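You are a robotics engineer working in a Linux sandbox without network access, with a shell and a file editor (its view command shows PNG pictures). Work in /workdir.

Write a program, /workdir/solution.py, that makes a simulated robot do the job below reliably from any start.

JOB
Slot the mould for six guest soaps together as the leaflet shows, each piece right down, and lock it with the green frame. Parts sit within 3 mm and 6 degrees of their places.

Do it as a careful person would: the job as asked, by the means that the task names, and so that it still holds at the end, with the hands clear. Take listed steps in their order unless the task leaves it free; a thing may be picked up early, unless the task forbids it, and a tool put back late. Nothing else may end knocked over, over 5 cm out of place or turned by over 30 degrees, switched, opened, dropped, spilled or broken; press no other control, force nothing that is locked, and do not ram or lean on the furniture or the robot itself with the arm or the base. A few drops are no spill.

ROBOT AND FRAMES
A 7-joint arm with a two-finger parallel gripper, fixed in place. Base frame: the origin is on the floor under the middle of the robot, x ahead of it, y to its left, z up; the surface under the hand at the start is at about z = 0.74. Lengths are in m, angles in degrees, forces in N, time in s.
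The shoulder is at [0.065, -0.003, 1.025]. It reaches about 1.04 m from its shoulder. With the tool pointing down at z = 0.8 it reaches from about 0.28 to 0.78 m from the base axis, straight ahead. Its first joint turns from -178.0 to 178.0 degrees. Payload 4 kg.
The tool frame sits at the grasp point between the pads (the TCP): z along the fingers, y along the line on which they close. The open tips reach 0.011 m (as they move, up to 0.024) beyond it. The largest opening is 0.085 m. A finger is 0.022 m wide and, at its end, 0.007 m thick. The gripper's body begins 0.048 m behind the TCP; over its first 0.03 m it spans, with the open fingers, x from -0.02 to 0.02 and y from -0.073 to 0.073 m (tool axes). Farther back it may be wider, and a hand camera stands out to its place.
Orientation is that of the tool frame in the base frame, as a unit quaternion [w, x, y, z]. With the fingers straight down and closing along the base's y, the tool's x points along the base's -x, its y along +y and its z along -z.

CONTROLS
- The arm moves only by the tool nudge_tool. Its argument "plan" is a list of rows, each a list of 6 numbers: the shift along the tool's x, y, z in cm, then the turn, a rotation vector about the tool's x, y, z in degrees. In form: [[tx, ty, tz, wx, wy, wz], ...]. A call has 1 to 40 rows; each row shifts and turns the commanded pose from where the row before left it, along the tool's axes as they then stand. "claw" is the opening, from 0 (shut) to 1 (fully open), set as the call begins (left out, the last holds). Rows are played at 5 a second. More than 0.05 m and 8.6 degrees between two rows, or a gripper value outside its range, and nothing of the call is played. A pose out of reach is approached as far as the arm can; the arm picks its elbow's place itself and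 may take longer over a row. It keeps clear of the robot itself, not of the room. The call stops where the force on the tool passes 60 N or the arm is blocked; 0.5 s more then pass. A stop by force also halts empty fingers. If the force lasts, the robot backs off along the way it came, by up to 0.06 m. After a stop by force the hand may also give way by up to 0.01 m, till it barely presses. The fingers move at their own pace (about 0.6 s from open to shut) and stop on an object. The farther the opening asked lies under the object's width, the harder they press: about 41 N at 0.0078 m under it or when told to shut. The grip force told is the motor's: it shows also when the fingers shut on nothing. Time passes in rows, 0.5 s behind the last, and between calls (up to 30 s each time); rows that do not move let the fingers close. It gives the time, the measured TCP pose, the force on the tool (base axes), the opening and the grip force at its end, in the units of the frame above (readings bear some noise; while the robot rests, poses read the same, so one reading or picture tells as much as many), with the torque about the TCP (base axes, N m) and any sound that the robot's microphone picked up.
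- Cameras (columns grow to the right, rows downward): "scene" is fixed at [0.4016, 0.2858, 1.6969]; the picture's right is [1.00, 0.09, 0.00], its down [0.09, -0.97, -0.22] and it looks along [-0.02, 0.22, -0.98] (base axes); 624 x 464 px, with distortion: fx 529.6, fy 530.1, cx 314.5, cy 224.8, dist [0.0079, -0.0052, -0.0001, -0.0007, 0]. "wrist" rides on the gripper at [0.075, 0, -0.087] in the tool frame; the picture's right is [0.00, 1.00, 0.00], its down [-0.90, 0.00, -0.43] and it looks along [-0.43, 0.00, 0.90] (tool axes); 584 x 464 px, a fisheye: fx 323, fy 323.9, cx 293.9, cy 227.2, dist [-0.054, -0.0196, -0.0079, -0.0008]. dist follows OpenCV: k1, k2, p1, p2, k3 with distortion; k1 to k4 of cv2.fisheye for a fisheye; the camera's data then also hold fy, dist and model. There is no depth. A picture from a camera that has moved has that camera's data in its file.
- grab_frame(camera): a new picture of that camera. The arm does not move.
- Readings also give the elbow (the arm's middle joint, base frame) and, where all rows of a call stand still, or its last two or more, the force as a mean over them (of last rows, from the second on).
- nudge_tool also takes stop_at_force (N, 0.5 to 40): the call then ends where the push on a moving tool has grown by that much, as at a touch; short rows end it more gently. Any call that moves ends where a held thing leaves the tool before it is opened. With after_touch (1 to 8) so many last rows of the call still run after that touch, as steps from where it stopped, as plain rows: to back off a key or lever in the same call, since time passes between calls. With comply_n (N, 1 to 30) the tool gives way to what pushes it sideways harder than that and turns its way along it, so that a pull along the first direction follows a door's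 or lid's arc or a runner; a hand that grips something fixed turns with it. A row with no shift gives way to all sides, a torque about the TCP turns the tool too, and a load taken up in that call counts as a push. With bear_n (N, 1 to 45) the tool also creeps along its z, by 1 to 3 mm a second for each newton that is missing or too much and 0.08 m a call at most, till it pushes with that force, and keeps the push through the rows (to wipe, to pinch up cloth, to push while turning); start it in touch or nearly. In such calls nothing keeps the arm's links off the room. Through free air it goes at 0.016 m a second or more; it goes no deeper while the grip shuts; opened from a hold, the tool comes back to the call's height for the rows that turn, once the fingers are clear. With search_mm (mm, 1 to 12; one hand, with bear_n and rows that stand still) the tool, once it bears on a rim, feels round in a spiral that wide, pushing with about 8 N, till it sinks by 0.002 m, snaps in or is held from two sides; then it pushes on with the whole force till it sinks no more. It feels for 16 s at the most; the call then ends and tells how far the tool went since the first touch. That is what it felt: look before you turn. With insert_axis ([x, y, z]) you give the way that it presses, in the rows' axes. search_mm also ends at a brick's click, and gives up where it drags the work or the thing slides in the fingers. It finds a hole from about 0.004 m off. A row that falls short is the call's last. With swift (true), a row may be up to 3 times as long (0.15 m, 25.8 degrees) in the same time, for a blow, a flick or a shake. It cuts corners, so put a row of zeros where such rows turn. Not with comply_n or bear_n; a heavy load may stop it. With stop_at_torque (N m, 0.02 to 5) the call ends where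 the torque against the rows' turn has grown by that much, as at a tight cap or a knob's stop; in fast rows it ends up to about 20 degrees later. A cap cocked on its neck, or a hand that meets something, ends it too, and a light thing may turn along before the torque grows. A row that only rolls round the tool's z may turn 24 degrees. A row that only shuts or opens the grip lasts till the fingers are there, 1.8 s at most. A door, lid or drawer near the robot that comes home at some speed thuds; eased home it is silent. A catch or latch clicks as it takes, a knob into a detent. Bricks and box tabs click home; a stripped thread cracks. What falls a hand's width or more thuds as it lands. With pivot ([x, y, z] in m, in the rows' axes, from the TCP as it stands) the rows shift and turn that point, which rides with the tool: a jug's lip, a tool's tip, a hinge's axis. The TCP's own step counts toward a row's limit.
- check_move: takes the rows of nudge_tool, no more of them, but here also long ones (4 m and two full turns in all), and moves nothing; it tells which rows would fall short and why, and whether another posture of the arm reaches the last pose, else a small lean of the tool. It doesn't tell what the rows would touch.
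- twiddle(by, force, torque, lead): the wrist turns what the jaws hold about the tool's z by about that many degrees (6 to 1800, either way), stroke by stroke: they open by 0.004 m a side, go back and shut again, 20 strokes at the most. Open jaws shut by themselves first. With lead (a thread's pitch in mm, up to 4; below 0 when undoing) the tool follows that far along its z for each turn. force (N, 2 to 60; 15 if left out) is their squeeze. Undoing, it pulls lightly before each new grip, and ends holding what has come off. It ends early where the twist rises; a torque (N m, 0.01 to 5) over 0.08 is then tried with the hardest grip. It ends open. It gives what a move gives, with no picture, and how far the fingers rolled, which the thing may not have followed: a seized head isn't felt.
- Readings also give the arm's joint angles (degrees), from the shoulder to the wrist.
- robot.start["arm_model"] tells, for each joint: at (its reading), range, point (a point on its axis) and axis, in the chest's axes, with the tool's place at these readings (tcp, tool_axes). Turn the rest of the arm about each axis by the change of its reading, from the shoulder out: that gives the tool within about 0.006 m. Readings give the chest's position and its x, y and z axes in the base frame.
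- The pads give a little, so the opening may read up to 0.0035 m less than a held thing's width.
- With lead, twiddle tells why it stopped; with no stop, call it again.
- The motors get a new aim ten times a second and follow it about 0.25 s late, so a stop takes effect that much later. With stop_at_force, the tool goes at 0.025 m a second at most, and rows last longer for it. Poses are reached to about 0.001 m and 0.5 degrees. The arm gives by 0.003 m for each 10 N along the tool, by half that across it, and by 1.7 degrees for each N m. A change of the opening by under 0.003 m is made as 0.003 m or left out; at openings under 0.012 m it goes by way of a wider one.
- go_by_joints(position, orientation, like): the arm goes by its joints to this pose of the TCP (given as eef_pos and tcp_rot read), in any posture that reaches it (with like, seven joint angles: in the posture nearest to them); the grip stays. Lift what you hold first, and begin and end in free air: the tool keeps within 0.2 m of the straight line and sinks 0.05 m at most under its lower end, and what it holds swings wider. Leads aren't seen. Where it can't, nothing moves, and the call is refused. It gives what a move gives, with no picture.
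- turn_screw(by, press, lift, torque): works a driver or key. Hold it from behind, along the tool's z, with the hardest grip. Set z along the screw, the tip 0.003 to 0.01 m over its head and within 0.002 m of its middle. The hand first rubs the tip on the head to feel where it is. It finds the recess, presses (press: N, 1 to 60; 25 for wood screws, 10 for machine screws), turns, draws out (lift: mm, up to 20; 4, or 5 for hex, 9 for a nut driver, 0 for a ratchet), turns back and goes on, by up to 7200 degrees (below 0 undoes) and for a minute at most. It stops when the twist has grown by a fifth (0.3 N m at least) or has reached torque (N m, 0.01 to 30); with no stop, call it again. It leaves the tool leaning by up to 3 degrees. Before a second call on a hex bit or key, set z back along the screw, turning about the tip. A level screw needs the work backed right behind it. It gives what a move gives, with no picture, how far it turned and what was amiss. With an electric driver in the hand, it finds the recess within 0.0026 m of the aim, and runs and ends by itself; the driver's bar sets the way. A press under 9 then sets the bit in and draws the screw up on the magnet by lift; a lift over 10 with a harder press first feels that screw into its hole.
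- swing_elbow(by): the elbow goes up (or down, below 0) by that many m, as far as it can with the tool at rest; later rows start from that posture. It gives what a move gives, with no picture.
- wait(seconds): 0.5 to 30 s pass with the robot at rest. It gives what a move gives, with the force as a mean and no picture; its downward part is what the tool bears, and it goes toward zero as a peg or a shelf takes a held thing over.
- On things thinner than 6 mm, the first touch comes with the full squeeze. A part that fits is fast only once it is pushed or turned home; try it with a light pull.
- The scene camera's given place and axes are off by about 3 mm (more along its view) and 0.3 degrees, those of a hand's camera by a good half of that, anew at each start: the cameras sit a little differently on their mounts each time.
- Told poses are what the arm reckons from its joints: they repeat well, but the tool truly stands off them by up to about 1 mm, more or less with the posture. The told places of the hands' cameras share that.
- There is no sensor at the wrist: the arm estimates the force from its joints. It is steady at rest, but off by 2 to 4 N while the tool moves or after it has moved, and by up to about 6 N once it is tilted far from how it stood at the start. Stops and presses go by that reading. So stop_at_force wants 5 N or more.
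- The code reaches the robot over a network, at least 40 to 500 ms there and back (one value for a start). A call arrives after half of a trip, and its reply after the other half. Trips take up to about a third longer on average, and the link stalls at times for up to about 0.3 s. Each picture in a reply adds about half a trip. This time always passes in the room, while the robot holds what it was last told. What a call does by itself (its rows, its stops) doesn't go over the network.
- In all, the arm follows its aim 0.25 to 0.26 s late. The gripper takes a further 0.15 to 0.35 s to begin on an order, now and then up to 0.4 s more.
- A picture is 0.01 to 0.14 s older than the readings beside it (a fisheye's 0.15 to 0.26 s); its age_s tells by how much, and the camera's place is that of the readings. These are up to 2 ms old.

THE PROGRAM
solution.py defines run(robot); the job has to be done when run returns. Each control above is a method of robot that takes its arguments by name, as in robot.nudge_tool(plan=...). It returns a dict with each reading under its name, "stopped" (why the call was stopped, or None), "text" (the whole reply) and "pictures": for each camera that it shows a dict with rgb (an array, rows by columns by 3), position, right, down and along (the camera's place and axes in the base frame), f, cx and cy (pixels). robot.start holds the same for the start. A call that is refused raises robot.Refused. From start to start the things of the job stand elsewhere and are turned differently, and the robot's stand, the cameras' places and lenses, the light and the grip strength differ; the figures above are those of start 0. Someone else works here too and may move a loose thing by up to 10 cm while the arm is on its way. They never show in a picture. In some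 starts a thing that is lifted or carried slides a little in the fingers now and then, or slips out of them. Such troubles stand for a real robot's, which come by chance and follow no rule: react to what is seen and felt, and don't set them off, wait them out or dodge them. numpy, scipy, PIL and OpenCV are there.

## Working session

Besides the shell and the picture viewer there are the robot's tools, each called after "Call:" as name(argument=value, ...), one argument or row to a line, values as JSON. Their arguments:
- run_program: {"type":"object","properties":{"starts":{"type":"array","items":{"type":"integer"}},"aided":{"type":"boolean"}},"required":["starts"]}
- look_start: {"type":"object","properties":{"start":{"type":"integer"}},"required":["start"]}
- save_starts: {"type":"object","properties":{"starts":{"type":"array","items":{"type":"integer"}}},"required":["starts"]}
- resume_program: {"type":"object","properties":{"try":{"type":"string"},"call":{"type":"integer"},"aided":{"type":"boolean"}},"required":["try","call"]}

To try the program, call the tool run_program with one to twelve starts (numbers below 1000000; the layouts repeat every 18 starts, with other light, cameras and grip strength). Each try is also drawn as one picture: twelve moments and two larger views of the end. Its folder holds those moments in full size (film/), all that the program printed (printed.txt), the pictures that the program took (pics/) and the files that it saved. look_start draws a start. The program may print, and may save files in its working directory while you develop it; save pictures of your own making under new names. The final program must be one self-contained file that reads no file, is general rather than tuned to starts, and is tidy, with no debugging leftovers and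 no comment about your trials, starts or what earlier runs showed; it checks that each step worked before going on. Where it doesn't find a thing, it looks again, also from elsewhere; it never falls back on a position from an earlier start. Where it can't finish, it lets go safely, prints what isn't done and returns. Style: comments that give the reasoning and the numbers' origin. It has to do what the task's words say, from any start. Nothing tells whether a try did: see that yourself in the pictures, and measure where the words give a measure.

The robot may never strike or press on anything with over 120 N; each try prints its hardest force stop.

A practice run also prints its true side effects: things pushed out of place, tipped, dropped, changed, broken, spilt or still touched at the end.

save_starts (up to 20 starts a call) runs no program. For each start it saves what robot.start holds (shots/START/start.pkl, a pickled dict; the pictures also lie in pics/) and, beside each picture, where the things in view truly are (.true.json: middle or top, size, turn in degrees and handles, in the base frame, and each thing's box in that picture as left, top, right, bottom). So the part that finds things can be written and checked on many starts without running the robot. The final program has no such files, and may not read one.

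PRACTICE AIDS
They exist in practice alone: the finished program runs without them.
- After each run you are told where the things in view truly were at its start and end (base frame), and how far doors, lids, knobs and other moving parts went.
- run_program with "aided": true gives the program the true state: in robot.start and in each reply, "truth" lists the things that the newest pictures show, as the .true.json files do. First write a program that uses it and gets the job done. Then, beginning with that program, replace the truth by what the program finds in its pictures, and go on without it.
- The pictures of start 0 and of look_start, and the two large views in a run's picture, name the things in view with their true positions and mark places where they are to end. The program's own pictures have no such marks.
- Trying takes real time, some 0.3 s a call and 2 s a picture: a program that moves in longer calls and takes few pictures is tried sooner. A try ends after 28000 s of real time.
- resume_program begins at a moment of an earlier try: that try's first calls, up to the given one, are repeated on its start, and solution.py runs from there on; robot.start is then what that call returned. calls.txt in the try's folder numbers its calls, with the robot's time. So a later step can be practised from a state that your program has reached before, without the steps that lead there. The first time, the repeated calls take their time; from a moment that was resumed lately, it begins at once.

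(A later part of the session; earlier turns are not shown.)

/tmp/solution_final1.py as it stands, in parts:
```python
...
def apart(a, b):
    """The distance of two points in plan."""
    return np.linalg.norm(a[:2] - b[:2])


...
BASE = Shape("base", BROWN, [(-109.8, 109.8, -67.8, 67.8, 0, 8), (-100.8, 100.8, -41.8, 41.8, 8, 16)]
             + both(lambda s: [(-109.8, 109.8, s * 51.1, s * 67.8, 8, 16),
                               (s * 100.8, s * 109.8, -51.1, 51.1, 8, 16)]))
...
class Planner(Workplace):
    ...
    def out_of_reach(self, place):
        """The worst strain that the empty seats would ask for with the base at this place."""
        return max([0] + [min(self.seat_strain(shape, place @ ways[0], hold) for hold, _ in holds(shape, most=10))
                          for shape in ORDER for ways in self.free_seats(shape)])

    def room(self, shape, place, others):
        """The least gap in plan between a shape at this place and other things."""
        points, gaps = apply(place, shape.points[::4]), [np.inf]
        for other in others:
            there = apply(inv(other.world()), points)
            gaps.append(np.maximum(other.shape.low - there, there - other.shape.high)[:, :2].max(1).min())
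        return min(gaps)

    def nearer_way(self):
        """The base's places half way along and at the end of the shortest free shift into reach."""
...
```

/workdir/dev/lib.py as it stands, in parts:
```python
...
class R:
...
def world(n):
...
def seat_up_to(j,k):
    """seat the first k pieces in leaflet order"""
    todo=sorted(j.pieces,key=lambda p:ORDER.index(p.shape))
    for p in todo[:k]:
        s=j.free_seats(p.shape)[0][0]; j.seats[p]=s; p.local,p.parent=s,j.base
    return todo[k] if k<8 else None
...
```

Call:
run_program(
  starts=[1017,1018],
)

```text
start 1017: the program ran to its end; ended at 473 s after 308 calls; force stops 0; side effects: none; picture: runs/033_start1017/film.png
truly, at the start (base frame, m): mould base middle [0.519, 0.385, 0.748], turned -66.0 degrees; mould side middle [0.253, 0.51, 0.773], turned -135.0 degrees; mould side middle [0.285, 0.479, 0.773], turned -135.0 degrees; mould end middle [0.52, 0.157, 0.769], turned -45.0 degrees; mould end middle [0.607, 0.243, 0.769], turned -45.0 degrees; short divider middle [0.553, 0.124, 0.769], turned -45.0 degrees; short divider middle [0.639, 0.211, 0.769], turned -45.0 degrees; long divider middle [0.317, 0.446, 0.77], turned 45.0 degrees; clamping frame middle [0.377, 0.272, 0.757], turned -45.0 degrees
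truly, at the end (base frame, m): mould base middle [0.52, 0.385, 0.748], turned -66.0 degrees; mould side middle [0.475, 0.366, 0.775], turned -66.0 degrees; mould side middle [0.565, 0.405, 0.775], turned 114.0 degrees; mould end middle [0.485, 0.467, 0.779], turned -66.0 degrees; mould end middle [0.555, 0.304, 0.779], turned -66.0 degrees; short divider middle [0.509, 0.412, 0.779], turned -66.0 degrees; short divider middle [0.532, 0.359, 0.779], turned -66.0 degrees; long divider middle [0.52, 0.386, 0.78], turned 113.0 degrees; clamping frame middle [0.52, 0.386, 0.81], turned -66.0 degrees; leaflet middle [0.593, 0.638, 0.873], turned -45.0 degrees
The end has slid by 3 mm in the fingers.
The mould is together and locked.

start 1018: the program ran to its end; ended at 542 s after 373 calls; force stops 0; side effects: none; picture: runs/033_start1018/film.png
truly, at the start (base frame, m): mould base middle [0.533, 0.542, 0.748], turned -32.0 degrees; mould side middle [0.253, 0.652, 0.773], turned -135.0 degrees; mould side middle [0.285, 0.62, 0.773], turned -135.0 degrees; mould end middle [0.52, 0.298, 0.769], turned -45.0 degrees; mould end middle [0.607, 0.385, 0.769], turned -45.0 degrees; short divider middle [0.553, 0.266, 0.769], turned -45.0 degrees; short divider middle [0.639, 0.352, 0.769], turned -45.0 degrees; long divider middle [0.317, 0.588, 0.77], turned 45.0 degrees; clamping frame middle [0.369, 0.423, 0.757], turned -37.0 degrees
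truly, at the end (base frame, m): mould base middle [0.503, 0.503, 0.748], turned -32.0 degrees; mould side middle [0.529, 0.545, 0.775], turned 148.0 degrees; mould side middle [0.476, 0.462, 0.775], turned -33.0 degrees; mould end middle [0.578, 0.456, 0.779], turned -33.0 degrees; mould end middle [0.428, 0.551, 0.779], turned -33.0 degrees; short divider middle [0.479, 0.519, 0.779], turned -33.0 degrees; short divider middle [0.528, 0.488, 0.779], turned -33.0 degrees; long divider middle [0.503, 0.504, 0.779], turned -33.0 degrees; clamping frame middle [0.503, 0.503, 0.81], turned -33.0 degrees; leaflet middle [0.697, 0.73, 0.873], turned -46.0 degrees
The side has slid by 4 mm in the fingers.
The short divider has slid by 5 mm in the fingers.
The mould is together and locked.
```

View /workdir/runs/033_start1017/film.png

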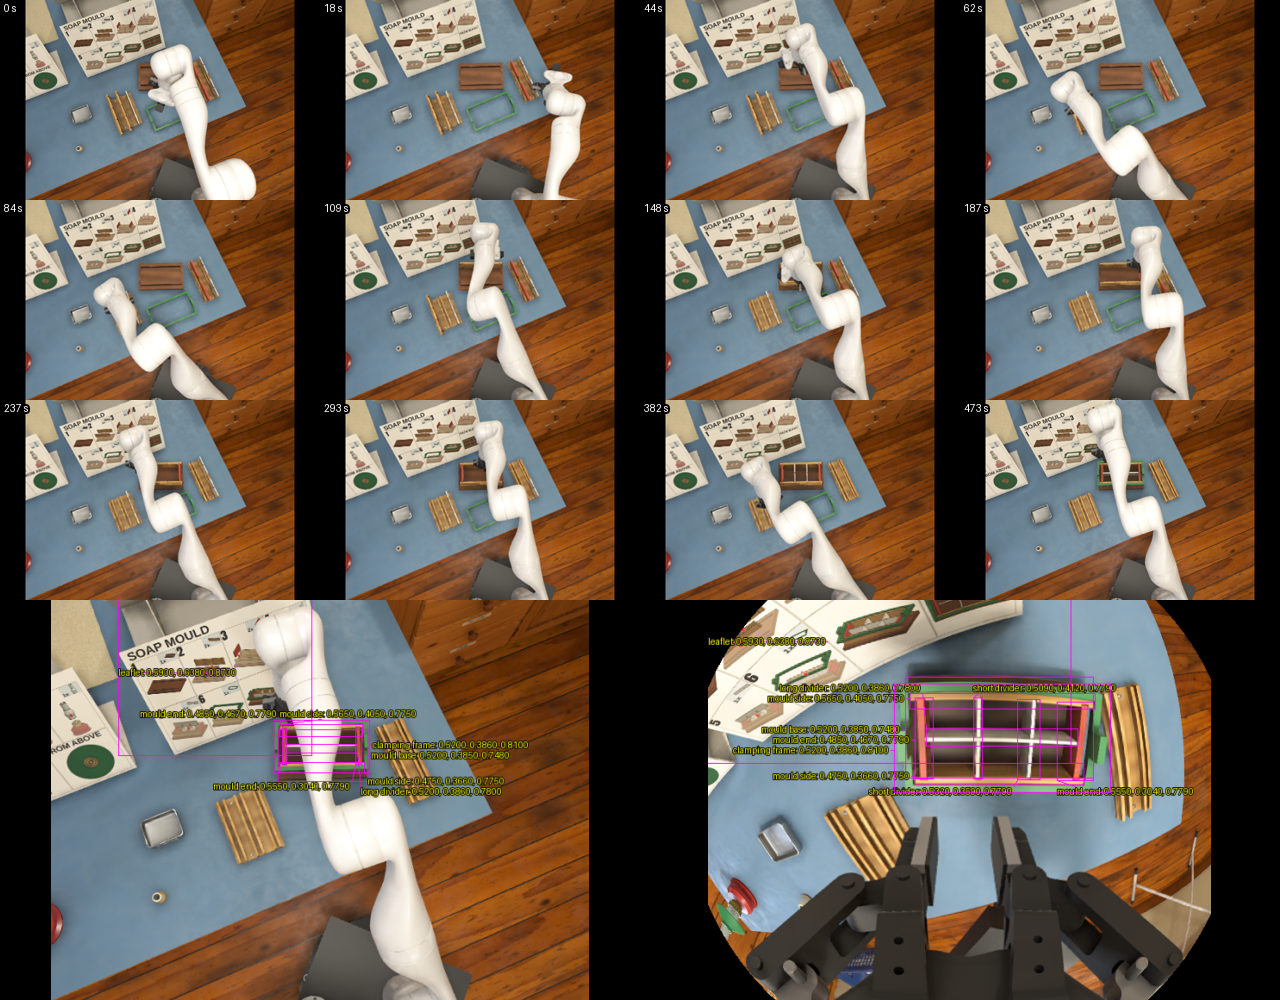

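View /workdir/runs/033_start1018/film.png

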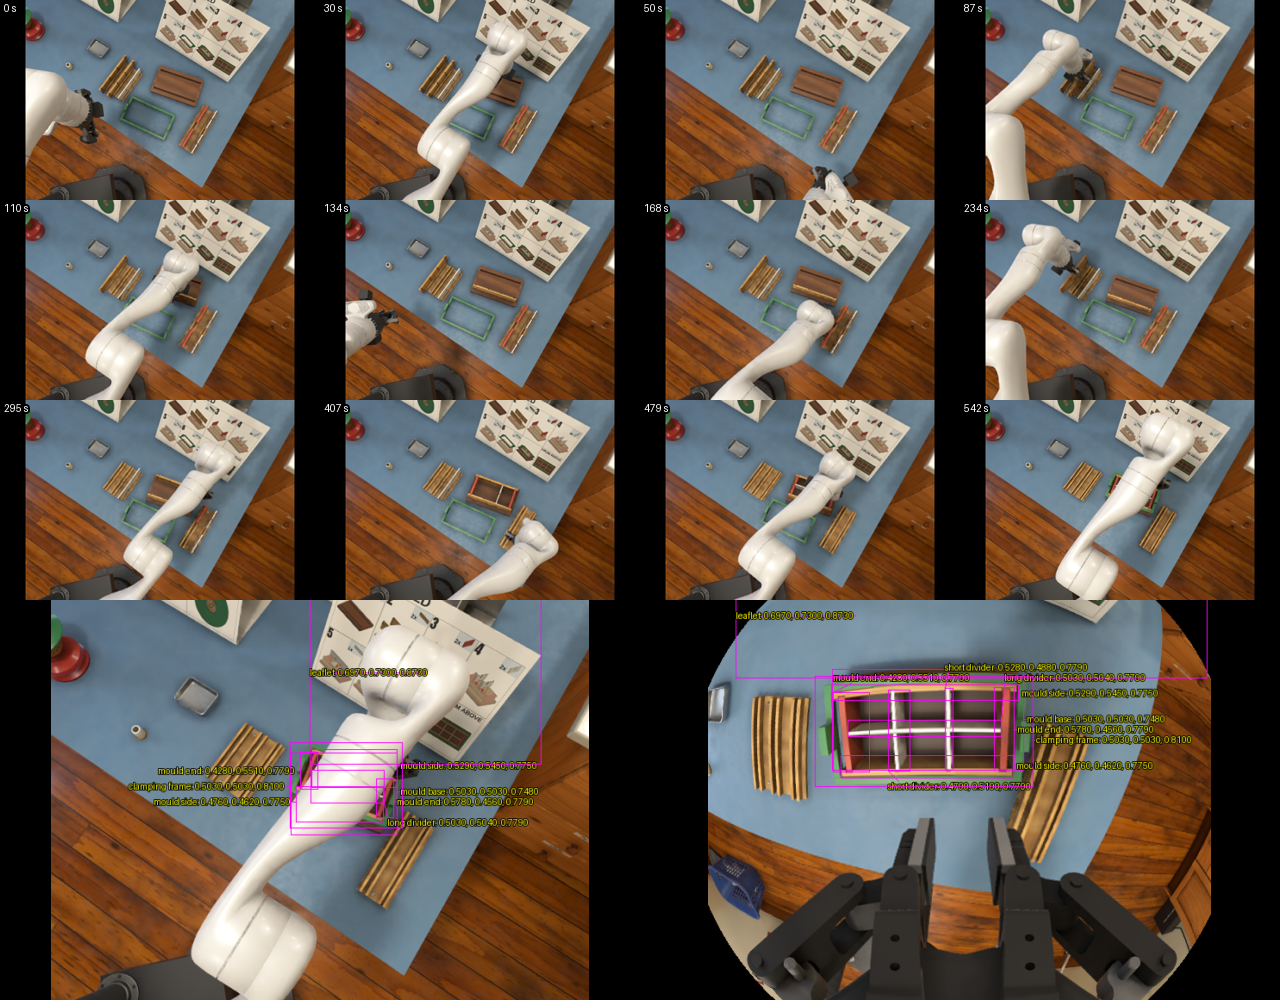

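```bash
cd /workdir; cat > dev/measure.py <<'EOF'
import sys,re,numpy as np
# reads "truly, at the end" lines on stdin
for line in sys.stdin:
    T=[(n.strip(),np.array([float(v) for v in c.split(',')]),float(a)) for n,c,a in re.findall(r'([a-z ]+) middle \[([^\]]+)\], turned (-?[\d.]+)',line)]
    if not T: continue
    b=next(t for t in T if t[0]=='mould base'); a=np.radians(b[2]); R=np.array([[np.cos(a),np.sin(a),0],[-np.sin(a),np.cos(a),0],[0,0,1]])
    due={'mould side':(0,48.9,27.5),'mould end':(89,0,31.5),'short divider':(29,0,31.5),'long divider':(0,0,31.5),'clamping frame':(0,0,62)}
    out=[]
    for n,c,y in T:
        if n in due:
            d=np.abs(R@(c-b[1])*1e3)-due[n]; out.append((np.linalg.norm(d),abs((y-b[2]+90)%180-90),n))
    print(line.split(':')[0][:12],len(out),'parts; worst %.1f mm (%s), %.0f deg'%(max(out)[0],max(out)[2],max(o[1] for o in out)))
EOF
python3 dev/measure.py <<'EOF'
1017: mould base middle [0.52, 0.385, 0.748], turned -66.0 degrees; mould side middle [0.475, 0.366, 0.775], turned -66.0 degrees; mould side middle [0.565, 0.405, 0.775], turned 114.0 degrees; mould end middle [0.485, 0.467, 0.779], turned -66.0 degrees; mould end middle [0.555, 0.304, 0.779], turned -66.0 degrees; short divider middle [0.509, 0.412, 0.779], turned -66.0 degrees; short divider middle [0.532, 0.359, 0.779], turned -66.0 degrees; long divider middle [0.52, 0.386, 0.78], turned 113.0 degrees; clamping frame middle [0.52, 0.386, 0.81], turned -66.0 degrees; leaflet middle [0.593, 0.638, 0.873], turned -45.0 degrees
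1018: mould base middle [0.503, 0.503, 0.748], turned -32.0 degrees; mould side middle [0.529, 0.545, 0.775], turned 148.0 degrees; mould side middle [0.476, 0.462, 0.775], turned -33.0 degrees; mould end middle [0.578, 0.456, 0.779], turned -33.0 degrees; mould end middle [0.428, 0.551, 0.779], turned -33.0 degrees; short divider middle [0.479, 0.519, 0.779], turned -33.0 degrees; short divider middle [0.528, 0.488, 0.779], turned -33.0 degrees; long divider middle [0.503, 0.504, 0.779], turned -33.0 degrees; clamping frame middle [0.503, 0.503, 0.81], turned -33.0 degrees; leaflet middle [0.697, 0.73, 0.873], turned -46.0 degrees
EOF
cat > dev/t33.py <<'EOF'
exec(open('/workdir/dev/lib.py').read())
for n in range(18):
    j,r,T=world(n); seat_up_to(j,1)
    o=j.out_of_reach(j.base.local)
    s=''
    if o>4:
        w=j.nearer_way(); s='shift %.0f mm, room to frame %.0f'%(1e3*apart(w[1][:3,3],j.base.local[:3,3]),1e3*min(j.room(BASE,p,[j.frame]) for p in w))
    print(n,'%.0f'%o,s)
EOF
cd /tmp/scratch; python3 /workdir/dev/t33.py
```

```text
1017 8 parts; worst 1.5 mm (mould end), 1 deg
1018 8 parts; worst 1.3 mm (mould side), 1 deg
0 24 shift 25 mm, room to frame 12
1 33 shift 35 mm, room to frame 12
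2 0 
3 0 
4 0 
5 0 
6 0 
7 0 
8 41 shift 45 mm, room to frame -8
9 0 
10 48 shift 50 mm, room to frame 6
11 7 shift 10 mm, room to frame 24
12 84 shift 90 mm, room to frame -53
13 0 
14 49 shift 50 mm, room to frame 13
15 44 shift 45 mm, room to frame 9
16 0 
17 35 shift 40 mm, room to frame 17
```

Call:
run_program(
  starts=[1022,1023,1008,1021],
)

```text
start 1022: the program ran to its end; ended at 425 s after 311 calls; force stops 0; side effects: none; picture: runs/034_start1022/film.png
truly, at the start (base frame, m): mould base middle [0.594, 0.474, 0.748], turned -50.0 degrees; mould side middle [0.324, 0.581, 0.773], turned -135.0 degrees; mould side middle [0.355, 0.55, 0.773], turned -135.0 degrees; mould end middle [0.591, 0.228, 0.769], turned -45.0 degrees; mould end middle [0.677, 0.314, 0.769], turned -45.0 degrees; short divider middle [0.624, 0.195, 0.769], turned -45.0 degrees; short divider middle [0.71, 0.282, 0.769], turned -45.0 degrees; long divider middle [0.388, 0.517, 0.77], turned 45.0 degrees; clamping frame middle [0.445, 0.326, 0.757], turned -40.0 degrees
truly, at the end (base frame, m): mould base middle [0.553, 0.441, 0.748], turned -51.0 degrees; mould side middle [0.592, 0.472, 0.775], turned 129.0 degrees; mould side middle [0.516, 0.409, 0.775], turned -51.0 degrees; mould end middle [0.498, 0.51, 0.779], turned -51.0 degrees; mould end middle [0.611, 0.372, 0.779], turned -51.0 degrees; short divider middle [0.536, 0.463, 0.779], turned -51.0 degrees; short divider middle [0.573, 0.418, 0.779], turned -51.0 degrees; long divider middle [0.554, 0.44, 0.78], turned -51.0 degrees; clamping frame middle [0.554, 0.44, 0.81], turned -51.0 degrees; leaflet middle [0.742, 0.65, 0.873], turned -38.0 degrees; scrap tray middle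 [0.268, 0.735, 0.751], turned -45.0 degrees
The mould is together and locked.

start 1023: the program ran to its end; ended at 561 s after 322 calls; force stops 0; side effects: none; picture: runs/034_start1023/film.png
truly, at the start (base frame, m): mould base middle [0.617, 0.445, 0.748], turned -58.0 degrees; mould side middle [0.36, 0.546, 0.773], turned -135.0 degrees; mould side middle [0.391, 0.514, 0.773], turned -135.0 degrees; mould end middle [0.626, 0.192, 0.769], turned -45.0 degrees; mould end middle [0.713, 0.279, 0.769], turned -45.0 degrees; short divider middle [0.659, 0.16, 0.769], turned -45.0 degrees; short divider middle [0.745, 0.246, 0.769], turned -45.0 degrees; long divider middle [0.424, 0.482, 0.77], turned 45.0 degrees; clamping frame middle [0.474, 0.311, 0.757], turned -51.0 degrees; new wick middle [0.156, 0.636, 0.756], turned -45.0 degrees; scrap tray middle [0.304, 0.7, 0.751], turned -45.0 degrees
truly, at the end (base frame, m): mould base middle [0.579, 0.418, 0.748], turned -58.0 degrees; mould side middle [0.62, 0.443, 0.775], turned 122.0 degrees; mould side middle [0.537, 0.391, 0.775], turned -58.0 degrees; mould end middle [0.531, 0.493, 0.779], turned -58.0 degrees; mould end middle [0.627, 0.342, 0.779], turned -58.0 degrees; short divider middle [0.595, 0.393, 0.779], turned -58.0 degrees; short divider middle [0.564, 0.442, 0.779], turned -58.0 degrees; long divider middle [0.579, 0.417, 0.779], turned -58.0 degrees; clamping frame middle [0.579, 0.417, 0.81], turned -58.0 degrees; leaflet middle [0.804, 0.603, 0.873], turned -45.0 degrees; scrap tray middle [0.304, 0.7, 0.751], turned -45.0 degrees
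The side has slid by 4 mm in the fingers.
The end has slid by 5 mm in the fingers.
The short divider has slid by 14 mm in the fingers.
The short divider has slid by 5 mm in the fingers.
The mould is together and locked.

start 1008: the program ran to its end; ended at 461 s after 311 calls; force stops 0; side effects: none; picture: runs/034_start1008/film.png
truly, at the start (base frame, m): mould base middle [0.506, 0.532, 0.748], turned -31.0 degrees; mould side middle [0.253, 0.652, 0.773], turned -135.0 degrees; mould side middle [0.285, 0.62, 0.773], turned -135.0 degrees; mould end middle [0.52, 0.298, 0.769], turned -45.0 degrees; mould end middle [0.607, 0.385, 0.769], turned -45.0 degrees; short divider middle [0.553, 0.266, 0.769], turned -45.0 degrees; short divider middle [0.639, 0.352, 0.769], turned -45.0 degrees; long divider middle [0.317, 0.588, 0.77], turned 45.0 degrees; clamping frame middle [0.384, 0.394, 0.757], turned -42.0 degrees
truly, at the end (base frame, m): mould base middle [0.491, 0.514, 0.748], turned -30.0 degrees; mould side middle [0.515, 0.557, 0.775], turned 150.0 degrees; mould side middle [0.465, 0.472, 0.775], turned -30.0 degrees; mould end middle [0.568, 0.47, 0.779], turned -30.0 degrees; mould end middle [0.414, 0.56, 0.779], turned -31.0 degrees; short divider middle [0.466, 0.53, 0.779], turned -30.0 degrees; short divider middle [0.516, 0.5, 0.779], turned -31.0 degrees; long divider middle [0.49, 0.516, 0.78], turned -31.0 degrees; clamping frame middle [0.491, 0.515, 0.81], turned -30.0 degrees; leaflet middle [0.701, 0.678, 0.873], turned -54.0 degrees
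The mould is together and locked.

start 1021: the program ran to its end; ended at 464 s after 300 calls; force stops 0; side effects: none; picture: runs/034_start1021/film.png
truly, at the start (base frame, m): mould base middle [0.441, 0.47, 0.748], turned -41.0 degrees; mould side middle [0.183, 0.581, 0.773], turned -135.0 degrees; mould side middle [0.214, 0.55, 0.773], turned -135.0 degrees; mould end middle [0.45, 0.228, 0.769], turned -45.0 degrees; mould end middle [0.536, 0.314, 0.769], turned -45.0 degrees; short divider middle [0.482, 0.195, 0.769], turned -45.0 degrees; short divider middle [0.568, 0.282, 0.769], turned -45.0 degrees; long divider middle [0.247, 0.517, 0.77], turned 45.0 degrees; clamping frame middle [0.311, 0.332, 0.757], turned 154.0 degrees
truly, at the end (base frame, m): mould base middle [0.442, 0.471, 0.748], turned -41.0 degrees; mould side middle [0.41, 0.434, 0.776], turned -41.0 degrees; mould side middle [0.475, 0.507, 0.775], turned 139.0 degrees; mould end middle [0.376, 0.53, 0.779], turned -41.0 degrees; mould end middle [0.51, 0.412, 0.779], turned -41.0 degrees; short divider middle [0.421, 0.49, 0.779], turned -41.0 degrees; short divider middle [0.465, 0.451, 0.779], turned -41.0 degrees; long divider middle [0.443, 0.471, 0.779], turned -41.0 degrees; clamping frame middle [0.443, 0.471, 0.81], turned 139.0 degrees; leaflet middle [0.588, 0.673, 0.873], turned -40.0 degrees; scrap tray middle [0.127, 0.735, 0.751], turned -45.0 degrees
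The side has slid by 6 mm in the fingers.
The end has slid by 4 mm in the fingers.
The mould is together and locked.
```

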